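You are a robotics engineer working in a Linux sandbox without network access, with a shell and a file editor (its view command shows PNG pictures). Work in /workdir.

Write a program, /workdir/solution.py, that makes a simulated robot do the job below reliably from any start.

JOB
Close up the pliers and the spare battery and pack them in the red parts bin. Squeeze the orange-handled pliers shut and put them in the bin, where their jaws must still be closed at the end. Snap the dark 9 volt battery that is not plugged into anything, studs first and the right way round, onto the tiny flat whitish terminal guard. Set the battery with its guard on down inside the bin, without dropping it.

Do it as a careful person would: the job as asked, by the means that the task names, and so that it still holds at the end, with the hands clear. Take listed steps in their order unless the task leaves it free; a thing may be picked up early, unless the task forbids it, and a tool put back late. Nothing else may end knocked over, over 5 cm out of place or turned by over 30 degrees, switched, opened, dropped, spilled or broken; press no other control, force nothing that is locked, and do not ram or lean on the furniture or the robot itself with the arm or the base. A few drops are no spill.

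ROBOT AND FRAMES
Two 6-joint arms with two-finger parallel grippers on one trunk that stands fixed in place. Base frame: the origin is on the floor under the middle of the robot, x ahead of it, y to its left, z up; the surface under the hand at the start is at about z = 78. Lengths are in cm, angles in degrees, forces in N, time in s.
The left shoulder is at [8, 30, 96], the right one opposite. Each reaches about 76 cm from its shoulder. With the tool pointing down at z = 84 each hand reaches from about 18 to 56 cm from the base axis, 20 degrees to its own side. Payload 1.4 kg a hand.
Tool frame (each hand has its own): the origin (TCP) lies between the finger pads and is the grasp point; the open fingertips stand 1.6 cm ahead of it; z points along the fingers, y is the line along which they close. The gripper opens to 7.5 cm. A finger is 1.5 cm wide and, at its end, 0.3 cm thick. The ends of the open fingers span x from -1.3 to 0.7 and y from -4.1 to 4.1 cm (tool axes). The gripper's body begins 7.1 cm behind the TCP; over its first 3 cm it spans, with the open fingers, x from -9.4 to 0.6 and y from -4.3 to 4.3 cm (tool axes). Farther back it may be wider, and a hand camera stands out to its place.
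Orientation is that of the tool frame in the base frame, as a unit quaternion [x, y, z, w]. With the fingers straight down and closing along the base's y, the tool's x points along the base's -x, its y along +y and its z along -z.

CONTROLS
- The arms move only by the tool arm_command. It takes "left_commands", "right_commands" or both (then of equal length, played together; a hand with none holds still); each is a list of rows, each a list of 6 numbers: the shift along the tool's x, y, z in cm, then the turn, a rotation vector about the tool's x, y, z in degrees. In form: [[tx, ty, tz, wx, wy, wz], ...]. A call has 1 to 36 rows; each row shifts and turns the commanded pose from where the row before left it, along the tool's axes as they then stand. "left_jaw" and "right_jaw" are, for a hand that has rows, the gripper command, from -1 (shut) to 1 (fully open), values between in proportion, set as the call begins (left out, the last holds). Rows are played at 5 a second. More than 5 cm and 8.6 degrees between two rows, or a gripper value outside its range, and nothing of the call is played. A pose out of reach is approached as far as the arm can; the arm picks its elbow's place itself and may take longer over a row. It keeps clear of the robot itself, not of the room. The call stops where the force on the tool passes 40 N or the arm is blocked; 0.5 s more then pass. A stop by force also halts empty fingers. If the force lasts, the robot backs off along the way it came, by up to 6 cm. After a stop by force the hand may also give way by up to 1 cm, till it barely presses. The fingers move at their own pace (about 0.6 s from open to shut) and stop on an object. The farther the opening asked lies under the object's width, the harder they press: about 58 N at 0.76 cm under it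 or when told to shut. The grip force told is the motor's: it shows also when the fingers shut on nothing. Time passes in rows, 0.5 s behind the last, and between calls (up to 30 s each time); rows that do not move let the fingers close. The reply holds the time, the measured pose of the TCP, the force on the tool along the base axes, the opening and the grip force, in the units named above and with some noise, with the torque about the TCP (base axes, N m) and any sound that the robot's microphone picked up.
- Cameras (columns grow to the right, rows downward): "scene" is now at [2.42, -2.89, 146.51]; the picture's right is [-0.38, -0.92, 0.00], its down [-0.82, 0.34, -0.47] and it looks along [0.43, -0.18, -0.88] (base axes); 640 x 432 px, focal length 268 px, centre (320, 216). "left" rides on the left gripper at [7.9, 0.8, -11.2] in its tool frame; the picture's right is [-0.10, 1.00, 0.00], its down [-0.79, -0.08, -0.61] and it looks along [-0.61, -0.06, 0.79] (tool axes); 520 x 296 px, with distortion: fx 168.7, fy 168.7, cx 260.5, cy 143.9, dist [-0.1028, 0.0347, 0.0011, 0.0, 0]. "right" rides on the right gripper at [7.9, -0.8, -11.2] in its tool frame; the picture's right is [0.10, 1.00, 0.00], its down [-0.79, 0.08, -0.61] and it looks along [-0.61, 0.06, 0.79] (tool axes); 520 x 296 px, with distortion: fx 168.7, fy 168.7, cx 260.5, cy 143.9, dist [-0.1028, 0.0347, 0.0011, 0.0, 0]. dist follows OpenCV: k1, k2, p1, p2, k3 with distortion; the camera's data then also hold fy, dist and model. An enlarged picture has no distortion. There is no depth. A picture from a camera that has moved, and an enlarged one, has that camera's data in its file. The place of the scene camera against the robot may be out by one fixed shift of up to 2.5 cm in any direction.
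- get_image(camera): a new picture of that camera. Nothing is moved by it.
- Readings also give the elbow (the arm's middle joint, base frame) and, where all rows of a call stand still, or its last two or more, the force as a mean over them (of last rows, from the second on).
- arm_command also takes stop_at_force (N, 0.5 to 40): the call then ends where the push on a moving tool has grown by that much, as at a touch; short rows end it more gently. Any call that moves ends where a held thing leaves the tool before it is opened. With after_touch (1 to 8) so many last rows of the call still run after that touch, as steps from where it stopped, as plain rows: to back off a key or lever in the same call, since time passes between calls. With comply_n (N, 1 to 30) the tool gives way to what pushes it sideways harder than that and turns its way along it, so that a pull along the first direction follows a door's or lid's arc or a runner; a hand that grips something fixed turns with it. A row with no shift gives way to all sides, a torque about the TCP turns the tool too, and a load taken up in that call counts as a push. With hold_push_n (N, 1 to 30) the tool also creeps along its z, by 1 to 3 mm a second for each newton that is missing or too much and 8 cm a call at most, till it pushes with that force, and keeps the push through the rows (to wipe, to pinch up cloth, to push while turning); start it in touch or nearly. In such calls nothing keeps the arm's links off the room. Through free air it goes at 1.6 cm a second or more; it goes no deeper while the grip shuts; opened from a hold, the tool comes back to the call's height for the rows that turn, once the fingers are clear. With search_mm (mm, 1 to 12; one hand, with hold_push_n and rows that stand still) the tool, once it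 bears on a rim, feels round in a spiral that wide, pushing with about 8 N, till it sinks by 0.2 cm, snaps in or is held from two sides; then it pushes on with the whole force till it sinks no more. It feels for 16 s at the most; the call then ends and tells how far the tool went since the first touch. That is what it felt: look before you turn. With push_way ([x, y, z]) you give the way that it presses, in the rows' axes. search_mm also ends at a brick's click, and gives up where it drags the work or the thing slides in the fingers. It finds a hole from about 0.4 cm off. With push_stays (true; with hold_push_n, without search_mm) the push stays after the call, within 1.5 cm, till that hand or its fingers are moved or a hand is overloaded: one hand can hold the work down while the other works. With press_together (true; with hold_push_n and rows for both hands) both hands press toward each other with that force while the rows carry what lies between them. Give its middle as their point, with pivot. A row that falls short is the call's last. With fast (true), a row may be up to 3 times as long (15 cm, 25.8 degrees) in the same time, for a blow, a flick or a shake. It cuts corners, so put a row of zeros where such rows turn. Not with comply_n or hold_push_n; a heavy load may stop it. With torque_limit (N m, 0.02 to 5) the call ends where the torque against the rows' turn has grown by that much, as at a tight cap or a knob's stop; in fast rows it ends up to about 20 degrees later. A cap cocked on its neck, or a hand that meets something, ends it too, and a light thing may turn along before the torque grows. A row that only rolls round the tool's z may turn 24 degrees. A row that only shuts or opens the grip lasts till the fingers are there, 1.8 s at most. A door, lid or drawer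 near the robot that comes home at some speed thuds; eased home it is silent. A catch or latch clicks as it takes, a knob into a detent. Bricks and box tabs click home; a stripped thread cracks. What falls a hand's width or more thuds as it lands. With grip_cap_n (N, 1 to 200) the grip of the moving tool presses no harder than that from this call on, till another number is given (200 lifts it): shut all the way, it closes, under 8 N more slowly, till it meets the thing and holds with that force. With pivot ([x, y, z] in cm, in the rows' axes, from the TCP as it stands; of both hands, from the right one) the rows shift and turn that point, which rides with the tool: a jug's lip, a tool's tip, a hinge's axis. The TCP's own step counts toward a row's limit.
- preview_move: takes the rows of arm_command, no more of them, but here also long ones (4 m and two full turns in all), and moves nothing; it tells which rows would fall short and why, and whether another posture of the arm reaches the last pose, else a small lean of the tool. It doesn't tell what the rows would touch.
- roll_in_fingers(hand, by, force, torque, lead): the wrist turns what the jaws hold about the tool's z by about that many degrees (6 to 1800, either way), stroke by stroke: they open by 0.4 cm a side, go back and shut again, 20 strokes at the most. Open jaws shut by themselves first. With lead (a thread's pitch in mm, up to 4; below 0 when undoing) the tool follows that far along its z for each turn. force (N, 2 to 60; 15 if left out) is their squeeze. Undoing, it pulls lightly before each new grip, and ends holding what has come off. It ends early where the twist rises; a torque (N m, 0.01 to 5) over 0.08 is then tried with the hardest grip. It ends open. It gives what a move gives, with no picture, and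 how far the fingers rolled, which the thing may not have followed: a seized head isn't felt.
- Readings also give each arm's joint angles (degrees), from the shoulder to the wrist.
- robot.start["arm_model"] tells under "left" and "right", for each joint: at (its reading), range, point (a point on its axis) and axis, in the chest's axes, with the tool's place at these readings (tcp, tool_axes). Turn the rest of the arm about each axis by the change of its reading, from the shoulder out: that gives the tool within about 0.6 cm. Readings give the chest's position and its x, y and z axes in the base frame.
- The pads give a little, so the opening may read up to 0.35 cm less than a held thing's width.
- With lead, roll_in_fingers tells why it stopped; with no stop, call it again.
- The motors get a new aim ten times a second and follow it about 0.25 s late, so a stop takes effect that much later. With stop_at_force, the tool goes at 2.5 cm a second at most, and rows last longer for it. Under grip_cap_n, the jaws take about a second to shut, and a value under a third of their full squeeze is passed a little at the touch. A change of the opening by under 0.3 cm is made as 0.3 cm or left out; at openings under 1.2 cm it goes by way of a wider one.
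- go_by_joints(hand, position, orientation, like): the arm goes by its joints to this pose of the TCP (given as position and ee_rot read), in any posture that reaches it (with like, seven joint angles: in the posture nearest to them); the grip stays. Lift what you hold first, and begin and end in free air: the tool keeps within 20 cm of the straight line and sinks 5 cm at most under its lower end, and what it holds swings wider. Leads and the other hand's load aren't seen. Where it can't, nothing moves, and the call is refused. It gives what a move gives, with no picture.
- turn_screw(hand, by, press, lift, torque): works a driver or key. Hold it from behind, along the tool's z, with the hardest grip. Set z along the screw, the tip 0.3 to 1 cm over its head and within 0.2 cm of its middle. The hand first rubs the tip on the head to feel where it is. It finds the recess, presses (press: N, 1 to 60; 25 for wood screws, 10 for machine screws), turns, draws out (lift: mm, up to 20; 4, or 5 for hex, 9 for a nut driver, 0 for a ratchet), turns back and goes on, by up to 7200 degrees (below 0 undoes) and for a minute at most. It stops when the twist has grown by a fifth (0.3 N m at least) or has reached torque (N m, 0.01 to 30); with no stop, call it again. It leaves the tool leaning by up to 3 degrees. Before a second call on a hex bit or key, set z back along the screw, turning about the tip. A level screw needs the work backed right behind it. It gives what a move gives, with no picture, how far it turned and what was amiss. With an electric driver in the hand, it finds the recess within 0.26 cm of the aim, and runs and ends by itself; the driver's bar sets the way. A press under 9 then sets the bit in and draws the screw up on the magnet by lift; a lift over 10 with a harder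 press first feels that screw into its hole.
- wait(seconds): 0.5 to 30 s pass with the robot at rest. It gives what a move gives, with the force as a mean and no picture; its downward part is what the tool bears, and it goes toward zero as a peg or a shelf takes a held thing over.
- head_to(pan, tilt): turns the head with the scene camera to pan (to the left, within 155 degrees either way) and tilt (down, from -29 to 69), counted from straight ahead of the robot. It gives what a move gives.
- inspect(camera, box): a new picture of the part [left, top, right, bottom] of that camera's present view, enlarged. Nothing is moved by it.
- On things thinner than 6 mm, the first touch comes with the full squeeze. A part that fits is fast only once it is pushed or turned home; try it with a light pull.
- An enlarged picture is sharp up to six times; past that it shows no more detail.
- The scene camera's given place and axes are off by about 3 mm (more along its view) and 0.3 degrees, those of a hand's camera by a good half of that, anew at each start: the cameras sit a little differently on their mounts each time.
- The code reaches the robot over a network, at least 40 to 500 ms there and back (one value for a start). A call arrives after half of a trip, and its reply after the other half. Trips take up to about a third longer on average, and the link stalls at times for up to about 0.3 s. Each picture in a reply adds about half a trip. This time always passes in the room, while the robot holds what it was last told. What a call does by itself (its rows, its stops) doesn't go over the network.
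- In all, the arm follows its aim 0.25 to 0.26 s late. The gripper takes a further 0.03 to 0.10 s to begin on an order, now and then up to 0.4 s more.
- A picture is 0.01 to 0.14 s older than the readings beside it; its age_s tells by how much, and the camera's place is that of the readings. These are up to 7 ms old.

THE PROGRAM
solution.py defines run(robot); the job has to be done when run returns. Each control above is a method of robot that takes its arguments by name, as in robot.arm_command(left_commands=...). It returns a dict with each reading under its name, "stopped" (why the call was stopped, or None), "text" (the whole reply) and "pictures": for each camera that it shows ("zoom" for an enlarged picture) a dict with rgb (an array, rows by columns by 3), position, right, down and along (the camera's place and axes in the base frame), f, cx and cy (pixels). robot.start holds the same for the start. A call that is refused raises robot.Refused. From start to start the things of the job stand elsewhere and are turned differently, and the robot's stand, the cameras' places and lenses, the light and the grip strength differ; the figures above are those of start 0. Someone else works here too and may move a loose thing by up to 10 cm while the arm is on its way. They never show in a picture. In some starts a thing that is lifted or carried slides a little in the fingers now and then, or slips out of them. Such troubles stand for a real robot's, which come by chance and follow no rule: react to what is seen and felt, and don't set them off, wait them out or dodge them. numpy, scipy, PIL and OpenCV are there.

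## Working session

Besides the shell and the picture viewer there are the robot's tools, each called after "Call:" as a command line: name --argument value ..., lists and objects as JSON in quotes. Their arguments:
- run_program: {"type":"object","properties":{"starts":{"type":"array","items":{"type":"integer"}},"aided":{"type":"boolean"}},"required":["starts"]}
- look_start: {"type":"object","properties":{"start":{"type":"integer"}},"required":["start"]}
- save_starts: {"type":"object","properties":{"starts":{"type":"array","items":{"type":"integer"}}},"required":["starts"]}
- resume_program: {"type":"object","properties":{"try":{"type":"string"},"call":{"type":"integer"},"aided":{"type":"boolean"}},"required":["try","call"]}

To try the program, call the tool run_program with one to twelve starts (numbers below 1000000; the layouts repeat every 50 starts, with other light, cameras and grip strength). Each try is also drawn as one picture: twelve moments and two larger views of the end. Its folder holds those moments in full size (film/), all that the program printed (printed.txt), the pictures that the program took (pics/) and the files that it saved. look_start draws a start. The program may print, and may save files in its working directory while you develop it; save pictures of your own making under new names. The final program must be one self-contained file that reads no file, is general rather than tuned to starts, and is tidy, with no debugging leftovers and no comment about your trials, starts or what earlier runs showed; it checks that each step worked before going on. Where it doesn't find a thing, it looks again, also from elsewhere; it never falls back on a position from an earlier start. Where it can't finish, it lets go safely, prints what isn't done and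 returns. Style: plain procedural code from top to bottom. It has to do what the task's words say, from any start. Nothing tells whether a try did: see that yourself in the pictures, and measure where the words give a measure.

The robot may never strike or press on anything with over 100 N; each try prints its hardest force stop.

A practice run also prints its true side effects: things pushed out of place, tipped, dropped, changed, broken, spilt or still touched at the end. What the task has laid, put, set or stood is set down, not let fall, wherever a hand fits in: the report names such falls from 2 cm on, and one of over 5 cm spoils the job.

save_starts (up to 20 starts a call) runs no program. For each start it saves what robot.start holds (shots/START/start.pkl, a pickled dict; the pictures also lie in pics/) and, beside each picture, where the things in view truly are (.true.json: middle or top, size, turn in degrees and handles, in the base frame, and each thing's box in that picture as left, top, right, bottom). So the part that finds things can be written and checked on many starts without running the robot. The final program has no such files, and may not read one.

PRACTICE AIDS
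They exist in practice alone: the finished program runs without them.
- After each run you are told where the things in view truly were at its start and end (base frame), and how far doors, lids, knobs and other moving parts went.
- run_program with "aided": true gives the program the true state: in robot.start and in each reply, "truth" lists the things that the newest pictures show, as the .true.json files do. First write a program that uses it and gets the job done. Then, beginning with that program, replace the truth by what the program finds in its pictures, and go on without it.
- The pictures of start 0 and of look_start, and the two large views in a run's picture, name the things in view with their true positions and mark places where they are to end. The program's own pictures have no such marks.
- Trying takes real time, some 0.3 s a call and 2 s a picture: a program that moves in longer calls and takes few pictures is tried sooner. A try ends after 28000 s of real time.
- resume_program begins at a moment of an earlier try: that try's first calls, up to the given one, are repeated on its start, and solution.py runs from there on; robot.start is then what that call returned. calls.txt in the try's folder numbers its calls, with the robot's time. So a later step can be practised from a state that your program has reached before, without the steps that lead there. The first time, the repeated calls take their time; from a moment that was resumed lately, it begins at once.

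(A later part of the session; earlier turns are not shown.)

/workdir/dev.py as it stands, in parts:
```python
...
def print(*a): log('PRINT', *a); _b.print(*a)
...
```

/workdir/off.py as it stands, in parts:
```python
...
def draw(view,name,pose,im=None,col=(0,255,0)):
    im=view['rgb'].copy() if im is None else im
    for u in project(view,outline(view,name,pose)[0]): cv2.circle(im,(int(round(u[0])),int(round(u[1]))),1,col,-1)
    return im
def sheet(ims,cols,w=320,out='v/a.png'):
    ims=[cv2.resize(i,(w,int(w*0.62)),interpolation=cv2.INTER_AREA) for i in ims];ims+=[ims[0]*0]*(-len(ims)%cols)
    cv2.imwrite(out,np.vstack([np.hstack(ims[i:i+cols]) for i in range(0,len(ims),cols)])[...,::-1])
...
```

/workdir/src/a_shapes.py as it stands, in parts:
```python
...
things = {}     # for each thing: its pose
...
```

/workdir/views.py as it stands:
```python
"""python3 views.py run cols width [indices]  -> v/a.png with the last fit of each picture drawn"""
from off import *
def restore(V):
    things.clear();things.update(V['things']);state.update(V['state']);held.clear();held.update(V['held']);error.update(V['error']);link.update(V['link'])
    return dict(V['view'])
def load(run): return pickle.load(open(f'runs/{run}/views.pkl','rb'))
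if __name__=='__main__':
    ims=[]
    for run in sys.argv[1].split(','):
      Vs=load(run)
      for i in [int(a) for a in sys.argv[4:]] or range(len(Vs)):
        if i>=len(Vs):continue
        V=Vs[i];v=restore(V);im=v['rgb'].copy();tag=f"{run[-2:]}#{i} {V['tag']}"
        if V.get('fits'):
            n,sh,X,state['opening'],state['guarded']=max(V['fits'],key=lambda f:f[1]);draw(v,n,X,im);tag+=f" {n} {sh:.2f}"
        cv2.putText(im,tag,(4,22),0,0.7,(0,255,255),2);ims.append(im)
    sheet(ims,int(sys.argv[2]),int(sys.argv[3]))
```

Call:
run_program --starts '[0,7,12,15,9,8]' --aided true

```text
start 0: the program ran to its end; ended at 285 s after 266 calls; force stops 0; side effects: battery guard/cap is still touched; picture: runs/018_start0/film.png
truly, at the start (base frame, cm): pliers handle middle [27.3, -20.6, 78.9], turned to 30.0 degrees (shut 0.0, open 30.0); orange combination pliers middle [32.5, -18.9, 78.9], turned -66.0 degrees; battery terminal guard middle [35.0, 15.4, 78.3], turned 137.0 degrees; spare 9 volt battery middle [48.0, 20.0, 80.3], turned -90.0 degrees; short red wire middle [54.5, -26.6, 78.2], turned -116.0 degrees; cream surface socket middle [64.9, 30.8, 80.0], turned -84.0 degrees; red parts bin middle [50.0, -7.0, 84.2], turned 0.0 degrees; light blue cable middle [67.6, -35.9, 78.8]; white cable middle [70.4, -40.0, 79.2]; clear-handled screwdriver middle [68.4, -5.5, 78.8], turned 17.0 degrees; white switch third rocker middle [65.0, 4.2, 80.4], turned to 7.0 degrees (shut -7.0, open 7.0); tall blue housing middle [56.5, 63.5, 81.2], turned -104.0 degrees; white switch second rocker middle [66.9, 4.1, 80.4], turned to 7.0 degrees (shut -7.0, open 7.0); white triple switch middle [66.9, 4.1, 79.2], turned -93.0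 degrees; dark blue cable middle [75.2, -41.0, 78.3]; white switch first rocker middle [68.9, 4.0, 80.4], turned to -7.0 degrees (shut -7.0, open 7.0)
truly, at the end (base frame, cm): pliers handle middle [27.3, -20.6, 78.9], turned to 30.0 degrees (shut 0.0, open 30.0); orange combination pliers middle [32.5, -18.9, 78.9], turned -66.0 degrees; battery terminal guard middle [35.3, 15.1, 78.3], turned 136.0 degrees; spare 9 volt battery middle [35.6, 15.4, 83.3], turned 137.0 degrees; red parts bin middle [50.0, -7.0, 84.2], turned 0.0 degrees; white switch third rocker middle [65.0, 4.2, 80.4], turned to 7.0 degrees (shut -7.0, open 7.0); cream surface socket middle [64.9, 30.8, 80.0], turned -84.0 degrees; white switch second rocker middle [66.9, 4.1, 80.4], turned to 7.0 degrees (shut -7.0, open 7.0); white triple switch middle [66.9, 4.1, 79.2], turned -93.0 degrees; white switch first rocker middle [68.9, 4.0, 80.4], turned to -7.0 degrees (shut -7.0, open 7.0); clear-handled screwdriver middle [68.4, -5.5, 78.8], turned 17.0 degrees; light blue cable middle [67.6, -35.9, 78.8]; single-stripped blue lead middle [71.2, -3.0, 78.2], turned 179.0 degrees; white cable middle [70.4, -40.0, 79.2]
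truly, parts that move: pliers handle turns from 0 (shut) to 30 (open) degrees: 30 at the start, 30 to 30 on the way, 30 at the end; white switch third rocker turns from -7 (shut) to 7 (open) degrees: 7 at the start, 7 to 7 on the way, 7 at the end; white switch second rocker turns from -7 (shut) to 7 (open) degrees: 7 at the start, 7 to 7 on the way, 7 at the end; white switch first rocker turns from -7 (shut) to 7 (open) degrees: -7 at the start, -7 to -7 on the way, -7 at the end

start 7: the program ran to its end; ended at 104 s after 112 calls; force stops 1, the hardest at 40 N; side effects: battery guard/cap is still touched; picture: runs/018_start7/film.png
truly, at the start (base frame, cm): pliers handle middle [33.9, -15.1, 78.9], turned to 30.0 degrees (shut 0.0, open 30.0); orange combination pliers middle [39.0, -17.2, 78.9], turned -106.0 degrees; battery terminal guard middle [44.0, 10.8, 78.3], turned -63.0 degrees; spare 9 volt battery middle [53.0, 20.0, 80.3], turned -90.0 degrees; short red wire middle [59.5, -26.6, 78.2], turned -116.0 degrees; red parts bin middle [55.0, -7.0, 84.2], turned 0.0 degrees; cream surface socket middle [69.9, 30.8, 80.0], turned -84.0 degrees; light blue cable middle [72.6, -35.9, 78.8]; white cable middle [75.4, -40.0, 79.2]; clear-handled screwdriver middle [73.4, -5.5, 78.8], turned 17.0 degrees; tall blue housing middle [61.5, 63.5, 81.2], turned -104.0 degrees; white triple switch middle [71.9, 4.1, 79.2], turned -93.0 degrees; dark blue cable middle [80.2, -41.0, 78.3]; white switch first rocker middle [73.9, 4.0, 80.4], turned to -7.0 degrees (shut -7.0, open 7.0)
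truly, at the end (base frame, cm): pliers handle middle [33.9, -15.1, 78.9], turned to 30.0 degrees (shut 0.0, open 30.0); orange combination pliers middle [39.0, -17.2, 78.9], turned -106.0 degrees; battery terminal guard middle [43.7, 10.7, 78.3], turned -57.0 degrees; spare 9 volt battery middle [44.3, 10.9, 80.7], turned -61.0 degrees; red parts bin middle [55.0, -7.0, 84.2], turned 0.0 degrees; white triple switch middle [71.9, 4.1, 79.2], turned -93.0 degrees; white switch first rocker middle [73.9, 4.0, 80.4], turned to -7.0 degrees (shut -7.0, open 7.0); clear-handled screwdriver middle [73.4, -5.5, 78.8], turned 17.0 degrees; cream surface socket middle [69.9, 30.8, 80.0], turned -84.0 degrees; single-stripped blue lead middle [76.2, -3.0, 78.2], turned 179.0 degrees; light blue cable middle [72.6, -35.9, 78.8]; white cable middle [75.4, -40.0, 79.2]
truly, parts that move: pliers handle turns from 0 (shut) to 30 (open) degrees: 30 at the start, 30 to 30 on the way, 30 at the end; white switch first rocker turns from -7 (shut) to 7 (open) degrees: -7 at the start, -7 to -7 on the way, -7 at the end; white switch third rocker turns from -7 (shut) to 7 (open) degrees: 7 at the start, 7 to 7 on the way, 7 at the end; white switch second rocker turns from -7 (shut) to 7 (open) degrees: 7 at the start, 7 to 7 on the way, 7 at the end
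Traceback (most recent call last):
  File "solution.py", line 1240, in run
    try: (globals().get('experiment') or _run)(_Robot(robot))
         ~~~~~~~~~~~~~~~~~~~~~~~~~~~~~~~~~~~~~^^^^^^^^^^^^^^^
  File "solution.py", line 1269, in experiment
    snapped=press(hand,things['battery'][:3,3])
  File "solution.py", line 1233, in g
    try: return f(h, goal, *a, **k)
                ~^^^^^^^^^^^^^^^^^^
  File "solution.py", line 881, in press
    play(hand, aims[push:push + more + 1])
    ~~~~^^^^^^^^^^^^^^^^^^^^^^^^^^^^^^^^^^
  File "solution.py", line 1225, in play
    try: _play(hand, way)
         ~~~~~^^^^^^^^^^^
  File "solution.py", line 825, in play
    raise Trouble(link["stopped"])
<run_path>.Trouble: stopped in row 5 (left hand): the force on the tool passed its limit at 40 N (the readings are from after the stop); the commanded pose is now the measured one

start 12: the program ran to its end; ended at 196 s after 182 calls; force stops 0; side effects: battery guard/cap is still touched; picture: runs/018_start12/film.png
truly, at the start (base frame, cm): pliers handle middle [31.6, -23.2, 78.9], turned to 30.0 degrees (shut 0.0, open 30.0); orange combination pliers middle [37.0, -22.7, 78.9], turned -79.0 degrees; battery terminal guard middle [36.8, 5.4, 78.3], turned -140.0 degrees; spare 9 volt battery middle [53.0, 20.0, 80.3], turned -90.0 degrees; short red wire middle [59.5, -26.6, 78.2], turned -116.0 degrees; red parts bin middle [53.4, -11.2, 84.2], turned 178.0 degrees; cream surface socket middle [69.9, 30.8, 80.0], turned -84.0 degrees; light blue cable middle [72.6, -35.9, 78.8]; white cable middle [75.4, -40.0, 79.2]; clear-handled screwdriver middle [73.4, -5.5, 78.8], turned 17.0 degrees; tall blue housing middle [61.5, 63.5, 81.2], turned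 -104.0 degrees; white switch third rocker middle [70.0, 4.2, 80.4], turned to 7.0 degrees (shut -7.0, open 7.0); white switch second rocker middle [71.9, 4.1, 80.4], turned to 7.0 degrees (shut -7.0, open 7.0); white triple switch middle [71.9, 4.1, 79.2], turned -93.0 degrees; single-stripped white lead middle [71.5, -1.3, 78.2], turned -168.0 degrees; dark blue cable middle [80.2, -41.0, 78.3]
truly, at the end (base frame, cm): pliers handle middle [31.6, -23.2, 78.9], turned to 30.0 degrees (shut 0.0, open 30.0); orange combination pliers middle [37.0, -22.7, 78.9], turned -79.0 degrees; battery terminal guard middle [37.0, 5.9, 80.8], turned -148.0 degrees; spare 9 volt battery middle [36.9, 5.8, 83.3], turned -144.0 degrees; red parts bin middle [53.4, -11.2, 84.2], turned 178.0 degrees; white switch third rocker middle [70.0, 4.2, 80.4], turned to 7.0 degrees (shut -7.0, open 7.0); single-stripped white lead middle [71.5, -1.3, 78.2], turned -168.0 degrees; white switch second rocker middle [71.9, 4.1, 80.4], turned to 7.0 degrees (shut -7.0, open 7.0); white triple switch middle [71.9, 4.1, 79.2], turned -93.0 degrees; clear-handled screwdriver middle [73.4, -5.5, 78.8], turned 17.0 degrees; white switch first rocker middle [73.9, 4.0, 80.4], turned to -7.0 degrees (shut -7.0, open 7.0); single-stripped blue lead middle [76.2, -3.0, 78.2], turned 179.0 degrees; cream surface socket middle [69.9, 30.8, 80.0], turned -84.0 degrees; light blue cable middle [72.6, -35.9, 78.8]; white cable middle [75.4, -40.0, 79.2]
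truly, parts that move: pliers handle turns from 0 (shut) to 30 (open) degrees: 30 at the start, 30 to 30 on the way, 30 at the end; white switch third rocker turns from -7 (shut) to 7 (open) degrees: 7 at the start, 7 to 7 on the way, 7 at the end; white switch second rocker turns from -7 (shut) to 7 (open) degrees: 7 at the start, 7 to 7 on the way, 7 at the end; white switch first rocker turns from -7 (shut) to 7 (open) degrees: -7 at the start, -7 to -7 on the way, -7 at the end

start 15: the program ran to its end; ended at 258 s after 248 calls; force stops 0; side effects: battery guard/cap is still touched; picture: runs/018_start15/film.png
truly, at the start (base frame, cm): pliers handle middle [28.5, -13.6, 78.9], turned to 30.0 degrees (shut 0.0, open 30.0); orange combination pliers middle [32.0, -17.8, 78.9], turned -135.0 degrees; battery terminal guard middle [44.5, 12.1, 78.3], turned 9.0 degrees; spare 9 volt battery middle [48.0, 20.0, 80.3], turned -90.0 degrees; short red wire middle [54.5, -26.6, 78.2], turned -116.0 degrees; red parts bin middle [50.0, -7.0, 84.2], turned 0.0 degrees; cream surface socket middle [64.9, 30.8, 80.0], turned -84.0 degrees; light blue cable middle [67.6, -35.9, 78.8]; white cable middle [70.4, -40.0, 79.2]; clear-handled screwdriver middle [68.4, -5.5, 78.8], turned 17.0 degrees; tall blue housing middle [56.5, 63.5, 81.2], turned -104.0 degrees; dark blue cable middle [75.2, -41.0, 78.3]; white triple switch middle [66.9, 4.1, 79.2], turned -93.0 degrees; white switch first rocker middle [68.9, 4.0, 80.4], turned to -7.0 degrees (shut -7.0, open 7.0); single-stripped blue lead middle [71.2, -3.0, 78.2], turned 179.0 degrees; white triple socket middle [81.3, 34.8, 80.0], turned -97.0 degrees
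truly, at the end (base frame, cm): pliers handle middle [28.5, -13.6, 78.9], turned to 30.0 degrees (shut 0.0, open 30.0); orange combination pliers middle [32.0, -17.8, 78.9], turned -135.0 degrees; battery terminal guard middle [44.1, 12.0, 80.6], turned 6.0 degrees; spare 9 volt battery middle [44.1, 12.0, 83.0], turned 5.0 degrees; red parts bin middle [50.0, -7.0, 84.2], turned 0.0 degrees; white triple switch middle [66.9, 4.1, 79.2], turned -93.0 degrees; white switch first rocker middle [68.9, 4.0, 80.4], turned to -7.0 degrees (shut -7.0, open 7.0); cream surface socket middle [64.9, 30.8, 80.0], turned -84.0 degrees; clear-handled screwdriver middle [68.4, -5.5, 78.8], turned 17.0 degrees; single-stripped blue lead middle [71.2, -3.0, 78.2], turned 179.0 degrees; light blue cable middle [67.6, -35.9, 78.8]; white cable middle [70.4, -40.0, 79.2]; white triple socket middle [81.3, 34.8, 80.0], turned -97.0 degrees; square wire tray middle [87.7, 6.1, 81.0], turned -90.0 degrees; dark blue cable middle [75.2, -41.0, 78.3]; black socket frame middle [87.9, 20.1, 81.8], turned -96.0 degrees
truly, parts that move: pliers handle turns from 0 (shut) to 30 (open) degrees: 30 at the start, 30 to 30 on the way, 30 at the end; white switch first rocker turns from -7 (shut) to 7 (open) degrees: -7 at the start, -7 to -7 on the way, -7 at the end; white switch second rocker turns from -7 (shut) to 7 (open) degrees: 7 at the start, 7 to 7 on the way, 7 at the end

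start 9: the program ran to its end; ended at 251 s after 242 calls; force stops 0; side effects: battery guard/cap is still touched; picture: runs/018_start9/film.png
truly, at the start (base frame, cm): pliers handle middle [32.4, -23.4, 78.9], turned to 30.0 degrees (shut 0.0, open 30.0); orange combination pliers middle [35.7, -19.0, 78.9], turned -30.0 degrees; battery terminal guard middle [38.2, 7.2, 78.3], turned -5.0 degrees; spare 9 volt battery middle [53.0, 20.0, 80.3], turned -90.0 degrees; short red wire middle [59.5, -26.6, 78.2], turned -116.0 degrees; red parts bin middle [55.0, -7.0, 84.2], turned 0.0 degrees; cream surface socket middle [69.9, 30.8, 80.0], turned -84.0 degrees; light blue cable middle [72.6, -35.9, 78.8]; white cable middle [75.4, -40.0, 79.2]; clear-handled screwdriver middle [73.4, -5.5, 78.8], turned 17.0 degrees; tall blue housing middle [61.5, 63.5, 81.2], turned -104.0 degrees; white triple switch middle [71.9, 4.1, 79.2], turned -93.0 degrees; dark blue cable middle [80.2, -41.0, 78.3]
truly, at the end (base frame, cm): pliers handle middle [32.4, -23.4, 78.9], turned to 30.0 degrees (shut 0.0, open 30.0); orange combination pliers middle [35.7, -19.0, 78.9], turned -30.0 degrees; battery terminal guard middle [38.1, 7.2, 80.7], turned 10.0 degrees; spare 9 volt battery middle [38.2, 7.2, 83.2], turned 9.0 degrees; red parts bin middle [55.0, -7.0, 84.2], turned 0.0 degrees; white triple switch middle [71.9, 4.1, 79.2], turned -93.0 degrees; clear-handled screwdriver middle [73.4, -5.5, 78.8], turned 17.0 degrees; single-stripped blue lead middle [76.2, -3.0, 78.2], turned 179.0 degrees; cream surface socket middle [69.9, 30.8, 80.0], turned -84.0 degrees; light blue cable middle [72.6, -35.9, 78.8]; white cable middle [75.4,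 -40.0, 79.2]
truly, parts that move: pliers handle turns from 0 (shut) to 30 (open) degrees: 30 at the start, 30 to 30 on the way, 30 at the end; white switch first rocker turns from -7 (shut) to 7 (open) degrees: -7 at the start, -7 to -7 on the way, -7 at the end; white switch third rocker turns from -7 (shut) to 7 (open) degrees: 7 at the start, 7 to 7 on the way, 7 at the end; white switch second rocker turns from -7 (shut) to 7 (open) degrees: 7 at the start, 7 to 7 on the way, 7 at the end

start 8: the program ran to its end; ended at 266 s after 259 calls; force stops 0; side effects: battery guard/cap is still touched; picture: runs/018_start8/film.png
truly, at the start (base frame, cm): pliers handle middle [30.8, -19.7, 78.9], turned to 30.0 degrees (shut 0.0, open 30.0); orange combination pliers middle [35.1, -16.3, 78.9], turned -46.0 degrees; battery terminal guard middle [36.7, 6.4, 78.3], turned -52.0 degrees; spare 9 volt battery middle [53.0, 20.0, 80.3], turned -90.0 degrees; short red wire middle [59.5, -26.6, 78.2], turned -116.0 degrees; cream surface socket middle [69.9, 30.8, 80.0], turned -84.0 degrees; red parts bin middle [54.3, -3.4, 84.2], turned -4.0 degrees; light blue cable middle [72.6, -35.9, 78.8]; white cable middle [75.4, -40.0, 79.2]; white switch third rocker middle [70.0, 4.2, 80.4], turned to 7.0 degrees (shut -7.0, open 7.0); tall blue housing middle [61.5, 63.5, 81.2], turned -104.0 degrees; white switch second rocker middle [71.9, 4.1, 80.4], turned to 7.0 degrees (shut -7.0, open 7.0); white triple switch middle [71.9, 4.1, 79.2], turned -93.0 degrees; dark blue cable middle [80.2, -41.0, 78.3]; white switch first rocker middle [73.9, 4.0, 80.4], turned to -7.0 degrees (shut -7.0, open 7.0)
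truly, at the end (base frame, cm): pliers handle middle [30.8, -19.7, 78.9], turned to 30.0 degrees (shut 0.0, open 30.0); orange combination pliers middle [35.1, -16.3, 78.9], turned -46.0 degrees; battery terminal guard middle [35.0, 7.6, 78.3], turned -54.0 degrees; spare 9 volt battery middle [35.0, 7.8, 83.2], turned -54.0 degrees; red parts bin middle [54.3, -3.4, 84.2], turned -4.0 degrees; white switch third rocker middle [70.0, 4.2, 80.4], turned to 7.0 degrees (shut -7.0, open 7.0); white switch second rocker middle [71.9, 4.1, 80.4], turned to 7.0 degrees (shut -7.0, open 7.0); white triple switch middle [71.9, 4.1, 79.2], turned -93.0 degrees; clear-handled screwdriver middle [73.4, -5.5, 78.8], turned 17.0 degrees; white switch first rocker middle [73.9, 4.0, 80.4], turned to -7.0 degrees (shut -7.0, open 7.0); cream surface socket middle [69.9, 30.8, 80.0], turned -84.0 degrees; light blue cable middle [72.6, -35.9, 78.8]; white cable middle [75.4, -40.0, 79.2]
truly, parts that move: pliers handle turns from 0 (shut) to 30 (open) degrees: 30 at the start, 30 to 30 on the way, 30 at the end; white switch third rocker turns from -7 (shut) to 7 (open) degrees: 7 at the start, 7 to 7 on the way, 7 at the end; white switch second rocker turns from -7 (shut) to 7 (open) degrees: 7 at the start, 7 to 7 on the way, 7 at the end; white switch first rocker turns from -7 (shut) to 7 (open) degrees: -7 at the start, -7 to -7 on the way, -7 at the end
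```

```bash
cd /workdir; for s in 0 7 12 15 9 8; do echo == $s; grep -h "mode\|TOUCH\|PRESSED\|Trouble\|snap" runs/018_start$s/log.txt | sed 's/  */ /g' | cut -c1-170; done
```

```text
== 0
[54] mode 0 137.0
[70] TOUCH k 1 believed [ 0.32 -0.05 0.21] y0.1 t0.2 TRUE [34.9, 15.9, 80.9] y138.0 t1 [35.1, 15.4, 78.3] y137.0 t0
[88] PRESSED False TRUE [35.0, 15.8, 80.9] y138.0 t1 [35.1, 15.3, 78.3] y137.0 t0
[109] TOUCH k 0.75 believed [0.3 0.02 0.15] y-0.0 t0.2 TRUE [35.0, 15.7, 80.9] y138.0 t1 [35.1, 15.3, 78.3] y137.0 t0
[125] PRESSED False TRUE [35.1, 15.7, 80.9] y138.0 t1 [35.2, 15.3, 78.3] y137.0 t0
[146] TOUCH k 0.55 believed [0.2 0. 0.45] y-0.0 t0.1 TRUE [35.1, 15.6, 80.9] y137.0 t1 [35.2, 15.3, 78.3] y137.0 t0
[162] PRESSED False TRUE [35.2, 15.5, 80.9] y137.0 t1 [35.3, 15.3, 78.3] y137.0 t0
[184] TOUCH k 0.4 believed [ 0.09 -0.15 0.2 ] y0.2 t0.3 TRUE [35.4, 15.5, 80.9] y137.0 t1 [35.3, 15.3, 78.3] y137.0 t0
[202] PRESSED False TRUE [35.3, 15.5, 80.9] y137.0 t1 [35.2, 15.3, 78.3] y137.0 t0
[224] TOUCH k 0.25 believed [ 0.05 -0.04 0.21] y-0.0 t0.1 TRUE [35.3, 15.6, 80.9] y138.0 t1 [35.2, 15.3, 78.3] y137.0 t0
[242] PRESSED False TRUE [35.3, 15.5, 80.9] y138.0 t1 [35.3, 15.3, 78.3] y137.0 t0
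[265] TOUCH k 0 believed [-0.05 -0.1 0.21] y-0.0 t0.1 TRUE [35.4, 15.4, 80.9] y138.0 t1 [35.2, 15.1, 78.3] y137.0 t0
[281] PRESSED False TRUE [35.6, 15.3, 80.9] y137.0 t1 [35.4, 15.1, 78.3] y136.0 t0
== 7
[45] mode 1 -63.0
[60] TOUCH k 1 believed [0.04 0.39 0.51] y0.1 t0.2 TRUE [44.3, 10.9, 80.9] y-62.0 t0 [44.0, 10.8, 78.3] y-62.0 t0
[76] PRESSED False TRUE [44.6, 10.8, 80.9] y-61.0 t0 [44.3, 10.7, 78.3] y-62.0 t0
[94] TOUCH k 0.75 believed [0.06 0.36 0.46] y0.0 t0.2 TRUE [44.2, 10.9, 80.9] y-61.0 t1 [44.0, 10.8, 78.3] y-62.0 t0
 snapped=press(hand,things['battery'][:3,3])
 raise Trouble(link["stopped"])
<run_path>.Trouble: stopped in row 5 (left hand): the force on the tool passed its limit at 40 N (the readings are from after the stop); the commanded pose is now the mea
== 12
[48] mode 2 -140.0
[68] TOUCH k 1 believed [0.01 0. 0.3 ] y20.0 t0.2 TRUE [37.0, 5.3, 81.0] y-121.0 t4 [36.8, 5.4, 78.3] y-139.0 t0
[85] PRESSED False TRUE [36.8, 5.5, 81.0] y-120.0 t5 [36.6, 5.6, 78.3] y-143.0 t0
[106] TOUCH k 0.75 believed [-0.01 -0.01 0.3 ] y14.7 t0.1 TRUE [36.7, 5.5, 81.0] y-129.0 t4 [36.6, 5.5, 78.3] y-143.0 t0
[123] PRESSED False TRUE [36.6, 5.7, 81.0] y-129.0 t5 [36.7, 5.8, 78.3] y-151.0 t0
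[144] TOUCH k 0.55 believed [-0.01 -0.07 0.29] y11.2 t0.3 TRUE [36.8, 6.0, 81.0] y-141.0 t4 [36.7, 5.9, 78.3] y-151.0 t0
[160] PRESSED False TRUE [36.9, 6.0, 81.0] y-141.0 t5 [36.8, 5.9, 78.3] y-151.0 t0
[182] TOUCH k 0.4 believed [-0.07 0.08 0.23] y8.1 t0.2 TRUE [36.9, 5.7, 80.9] y-144.0 t4 [37.0, 5.8, 78.3] y-152.0 t0
[187] text 176 heard: snap
[187] !! arm_command 176 None snap
[189] c [37.06 5.58 82.03] r [ 0.02 0.6 -0.38] F [-1.5, 0.5, 19.1] gap 1.62 strain [-3.08 1.9 -4.53] snap
[192] PRESSED True TRUE [37.0, 5.7, 80.8] y-144.0 t4 [37.0, 5.9, 78.3] y-148.0 t1
== 15
[48] mode 3 9.0
[64] TOUCH k 1 believed [-0.13 0.03 0.32] y0.0 t12.3 TRUE [44.8, 12.2, 81.0] y10.0 t12 [44.4, 12.1, 78.4] y9.0 t3
[80] PRESSED False TRUE [44.8, 12.2, 81.0] y10.0 t12 [44.4, 12.1, 78.3] y9.0 t1
[99] TOUCH k 0.75 believed [ 0.01 -0.02 0.26] y-0.0 t9.0 TRUE [44.1, 12.3, 81.0] y6.0 t9 [44.0, 12.2, 78.3] y6.0 t0
[115] PRESSED False TRUE [44.2, 12.3, 81.0] y6.0 t9 [44.0, 12.2, 78.3] y6.0 t0
[135] TOUCH k 0.55 believed [ 0.06 -0.06 0.24] y-0.1 t6.5 TRUE [44.0, 12.1, 81.0] y5.0 t6 [44.0, 12.2, 78.3] y6.0 t0
[151] PRESSED False TRUE [44.1, 12.1, 81.0] y5.0 t6 [44.1, 12.1, 78.3] y6.0 t0
[171] TOUCH k 0.4 believed [-0.03 -0.01 0.27] y-0.1 t4.9 TRUE [44.0, 12.0, 81.0] y5.0 t5 [44.1, 12.1, 78.3] y6.0 t0
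[188] PRESSED False TRUE [44.2, 11.9, 81.0] y5.0 t4 [44.3, 12.0, 78.3] y6.0 t0
[209] TOUCH k 0.25 believed [0.02 0. 0.26] y-0.0 t3.1 TRUE [44.2, 11.9, 81.0] y5.0 t3 [44.3, 12.0, 78.3] y6.0 t0
[224] PRESSED False TRUE [44.3, 11.9, 81.0] y5.0 t3 [44.5, 11.9, 78.3] y5.0 t0
[246] TOUCH k 0 believed [0.01 0. 0.18] y0.0 t0.1 TRUE [44.2, 12.0, 80.9] y5.0 t0 [44.3, 11.9, 78.3] y5.0 t0
[250] text 242 heard: snap
[250] !! arm_command 242 None snap
[252] c [42.6 10.83 82.54] r [-0.02 0.35 -0. ] F [1.0, -0.7, 19.1] gap 1.63 strain [-3.16 1.75 -5.16] snap
[255] PRESSED True TRUE [44.2, 12.0, 80.7] y5.0 t0 [44.2, 12.0, 78.3] y5.0 t0
== 9
[51] mode 4 -5.0
[66] TOUCH k 1 believed [-0.02 0.02 0.81] y0.1 t12.1 TRUE [38.3, 6.8, 80.9] y-5.0 t12 [38.2, 7.2, 78.3] y10.0 t0
[81] PRESSED False TRUE [38.2, 6.8, 80.9] y-5.0 t12 [38.2, 7.2, 78.3] y10.0 t0
[99] TOUCH k 0.75 believed [0.07 0.02 0.63] y0.0 t9.0 TRUE [38.2, 7.2, 80.8] y13.0 t10 [38.1, 7.5, 78.3] y12.0 t0
[117] PRESSED False TRUE [38.3, 7.0, 80.8] y12.0 t9 [38.2, 7.3, 78.3] y12.0 t0
[138] TOUCH k 0.55 believed [ 0.06 -0.01 0.78] y0.1 t6.6 TRUE [37.8, 7.4, 81.0] y15.0 t8 [37.8, 7.7, 78.3] y16.0 t0
[154] PRESSED False TRUE [37.9, 7.3, 81.0] y15.0 t8 [37.9, 7.7, 78.3] y16.0 t0
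[172] TOUCH k 0.4 believed [ 0.06 -0.02 0.8 ] y-0.1 t4.9 TRUE [38.1, 7.6, 81.0] y16.0 t6 [37.8, 7.5, 78.3] y11.0 t0
[188] PRESSED False TRUE [38.3, 7.4, 81.0] y16.0 t6 [38.1, 7.4, 78.3] y10.0 t0
[205] TOUCH k 0.25 believed [ 0.11 -0.17 0.68] y0.2 t2.8 TRUE [38.2, 7.3, 81.0] y9.0 t4 [38.4, 7.3, 78.3] y10.0 t0
[223] PRESSED False TRUE [38.2, 7.2, 81.0] y9.0 t4 [38.4, 7.2, 78.3] y10.0 t0
[240] TOUCH k 0 believed [ 0.05 -0.06 0.62] y-0.1 t0.2 TRUE [38.1, 7.4, 80.9] y9.0 t2 [38.0, 7.4, 78.3] y10.0 t0
[242] text 236 heard: snap
[242] !! arm_command 236 None snap
[244] c [38.34 6.34 82.9 ] r [0.42 0.13 0.21] F [-0.5, 1.8, 12.7] gap 1.62 strain [-2.86 1.71 -3.06] snap
[247] PRESSED True TRUE [38.2, 7.3, 80.8] y9.0 t2 [38.1, 7.3, 78.3] y10.0 t1
== 8
[50] mode 5 -52.0
[68] TOUCH k 1 believed [0.2 0.03 0.17] y0.1 t0.3 TRUE [36.6, 6.7, 80.9] y-51.0 t2 [36.9, 6.2, 78.3] y-52.0 t0
[83] PRESSED False TRUE [36.6, 6.7, 80.9] y-51.0 t2 [36.9, 6.2, 78.3] y-52.0 t0
[103] TOUCH k 0.75 believed [ 0.04 -0.06 0.1 ] y-0.2 t0.1 TRUE [35.9, 6.9, 80.9] y-52.0 t2 [36.4, 6.6, 78.3] y-52.0 t0
[116] PRESSED False TRUE [36.0, 6.9, 80.9] y-52.0 t1 [36.4, 6.6, 78.3] y-52.0 t0
[137] TOUCH k 0.55 believed [0.16 0.11 0.14] y0.2 t0.4 TRUE [36.1, 7.1, 80.9] y-52.0 t2 [36.2, 6.7, 78.3] y-53.0 t0
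[153] PRESSED False TRUE [36.1, 7.1, 80.9] y-52.0 t2 [36.2, 6.7, 78.3] y-53.0 t0
[174] TOUCH k 0.4 believed [0.08 0. 0.14] y-0.1 t0.2 TRUE [35.5, 7.4, 80.9] y-53.0 t3 [35.8, 7.0, 78.3] y-54.0 t0
[189] PRESSED False TRUE [35.5, 7.4, 80.9] y-53.0 t2 [35.8, 7.0, 78.3] y-54.0 t0
[210] TOUCH k 0.25 believed [0.2 0.05 0.13] y-0.1 t0.4 TRUE [35.4, 7.6, 80.9] y-53.0 t3 [35.6, 7.1, 78.3] y-54.0 t0
[225] PRESSED False TRUE [35.4, 7.6, 80.9] y-53.0 t3 [35.6, 7.1, 78.3] y-54.0 t0
[247] TOUCH k 0 believed [0.11 0.12 0.15] y0.0 t0.2 TRUE [35.0, 7.8, 80.9] y-54.0 t3 [35.3, 7.4, 78.3] y-54.0 t0
[262] PRESSED False TRUE [35.0, 7.8, 80.9] y-54.0 t2 [35.3, 7.4, 78.3] y-54.0 t0
```

```bash
cd /workdir; for s in 8 12 9; do echo == $s; awk '/press goal/{n++; buf=""; on=1} on{buf=buf"\n"$0} /PRESSED/{on=0} END{print buf}' runs/018_start$s/log.txt | sed 's/  */ /g' | cut -c1-170; done
```

```text
== 8

[247] press goal [35.49 9.63 82.64]
[249] c [35.42 9.64 82.52] r [ 0.13 0.17 -0.27] F [-1.3, 0.7, 7.3] gap 1.62 strain [-1.72 1.4 -2.03] 
[251] c [35.37 9.68 82.4 ] r [ 0.34 0.34 -0.22] F [-2.7, 1.2, 15.1] gap 1.62 strain [-3.06 2.51 -3.29] 
[253] c [35.31 9.7 82.32] r [ 0.36 0.58 -0.35] F [0.1, 0.5, 21.5] gap 1.62 strain [-4.43 3.68 -4.45] 
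[255] c [34.97 9.96 81.82] r [ 1.13 1.63 -0.3 ] F [0.6, 0.8, 25.5] gap 1.62 strain [-5.56 4.64 -5.05] 
[257] c [34.88 10.04 81.63] r [ 1.43 2. -0.17] F [-2.8, 0.4, 31.0] gap 1.62 strain [-6.96 5.81 -5.8 ] 
[258] c [34.86 10.02 81.61] r [ 1.44 2. -0.27] F [0.7, -1.7, 33.1] gap 1.62 strain [-7.45 6.26 -6.06] 
[259] c [34.85 10.03 81.59] r [ 1.49 2.1 -0.28] F [-1.1, -1.0, 35.3] gap 1.62 strain [-7.69 6.46 -6.18] 
[262] c [35.55 9.62 82.62] r [ 0.02 0.5 -0.17] F [0.0, -1.7, 2.9] gap 1.62 strain [-0.52 0.32 -0.61] 
[262] PRESSED False TRUE [35.0, 7.8, 80.9] y-54.0 t2 [35.3, 7.4, 78.3] y-54.0 t0
== 12

[182] press goal [37.26 5.58 82.45]
[185] c [37.18 5.62 82.33] r [-0.05 0.1 -0.25] F [-2.9, 1.4, 7.2] gap 1.62 strain [-1.05 0.61 -2. ] 
[187] c [37.1 5.61 82.2 ] r [ 0.08 0.38 -0.53] F [-1.5, 1.2, 11.6] gap 1.62 strain [-2.02 1.23 -3.33] 
[187] text 176 heard: snap
[187] !! arm_command 176 None snap
[189] c [37.06 5.58 82.03] r [ 0.02 0.6 -0.38] F [-1.5, 0.5, 19.1] gap 1.62 strain [-3.08 1.9 -4.53] snap
[192] c [37.23 5.56 82.39] r [ 0.1 -0.34 -0.25] F [1.7, -1.4, 3.4] gap 1.62 strain [-0.1 0.11 -0.53] 
[192] PRESSED True TRUE [37.0, 5.7, 80.8] y-144.0 t4 [37.0, 5.9, 78.3] y-148.0 t1
== 9

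[240] press goal [38.46 6.39 83.17]
[242] c [38.37 6.37 83.05] r [0.22 0.14 0.04] F [-1.3, 2.2, 7.4] gap 1.62 strain [-1.53 1.02 -1.92] 
[242] text 236 heard: snap
[242] !! arm_command 236 None snap
[244] c [38.34 6.34 82.9 ] r [0.42 0.13 0.21] F [-0.5, 1.8, 12.7] gap 1.62 strain [-2.86 1.71 -3.06] snap
[247] c [38.61 6.36 83.07] r [0.16 0. 0.38] F [-1.1, -0.7, 2.9] gap 1.62 strain [-0.46 0.41 -0.55] 
[247] PRESSED True TRUE [38.2, 7.3, 80.8] y9.0 t2 [38.1, 7.3, 78.3] y10.0 t1
```

```bash
cd /workdir; cat > t20.py <<'E'
from views import *
ims=[]
for s in (0,7,12,15,9,8):
    Vs=load(f'018_start{s}')
    idx=[i for i,V in enumerate(Vs) if not V.get('fits') and V['held'].get('name')=='battery' and V['tag']!='scene']
    touch=idx[0::3];print(s,touch)
    i=touch[-1]
    for j,drawit in ((i-1,1),(i,0),(i,1)):
        v=restore(Vs[j]);im=v['rgb'].copy()
        if drawit:
            draw(v,'battery',things['battery'],im);draw(v,'guard',Vs[j]['fits'][-1][2] if Vs[j].get('fits') else things['guard'],im,(255,0,255))
        cv2.putText(im,f"{s}#{j}",(4,22),0,0.7,(0,255,255),2);ims.append(im)
sheet(ims,3,520)
E
python3 t20.py
```

```text
0 [18, 25, 32, 39, 46, 53]
7 [18, 25]
12 [17, 24, 31, 38]
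15 [17, 24, 31, 38, 45, 52]
9 [17, 24, 31, 38, 45, 52]
8 [17, 24, 31, 38, 45, 52]
```

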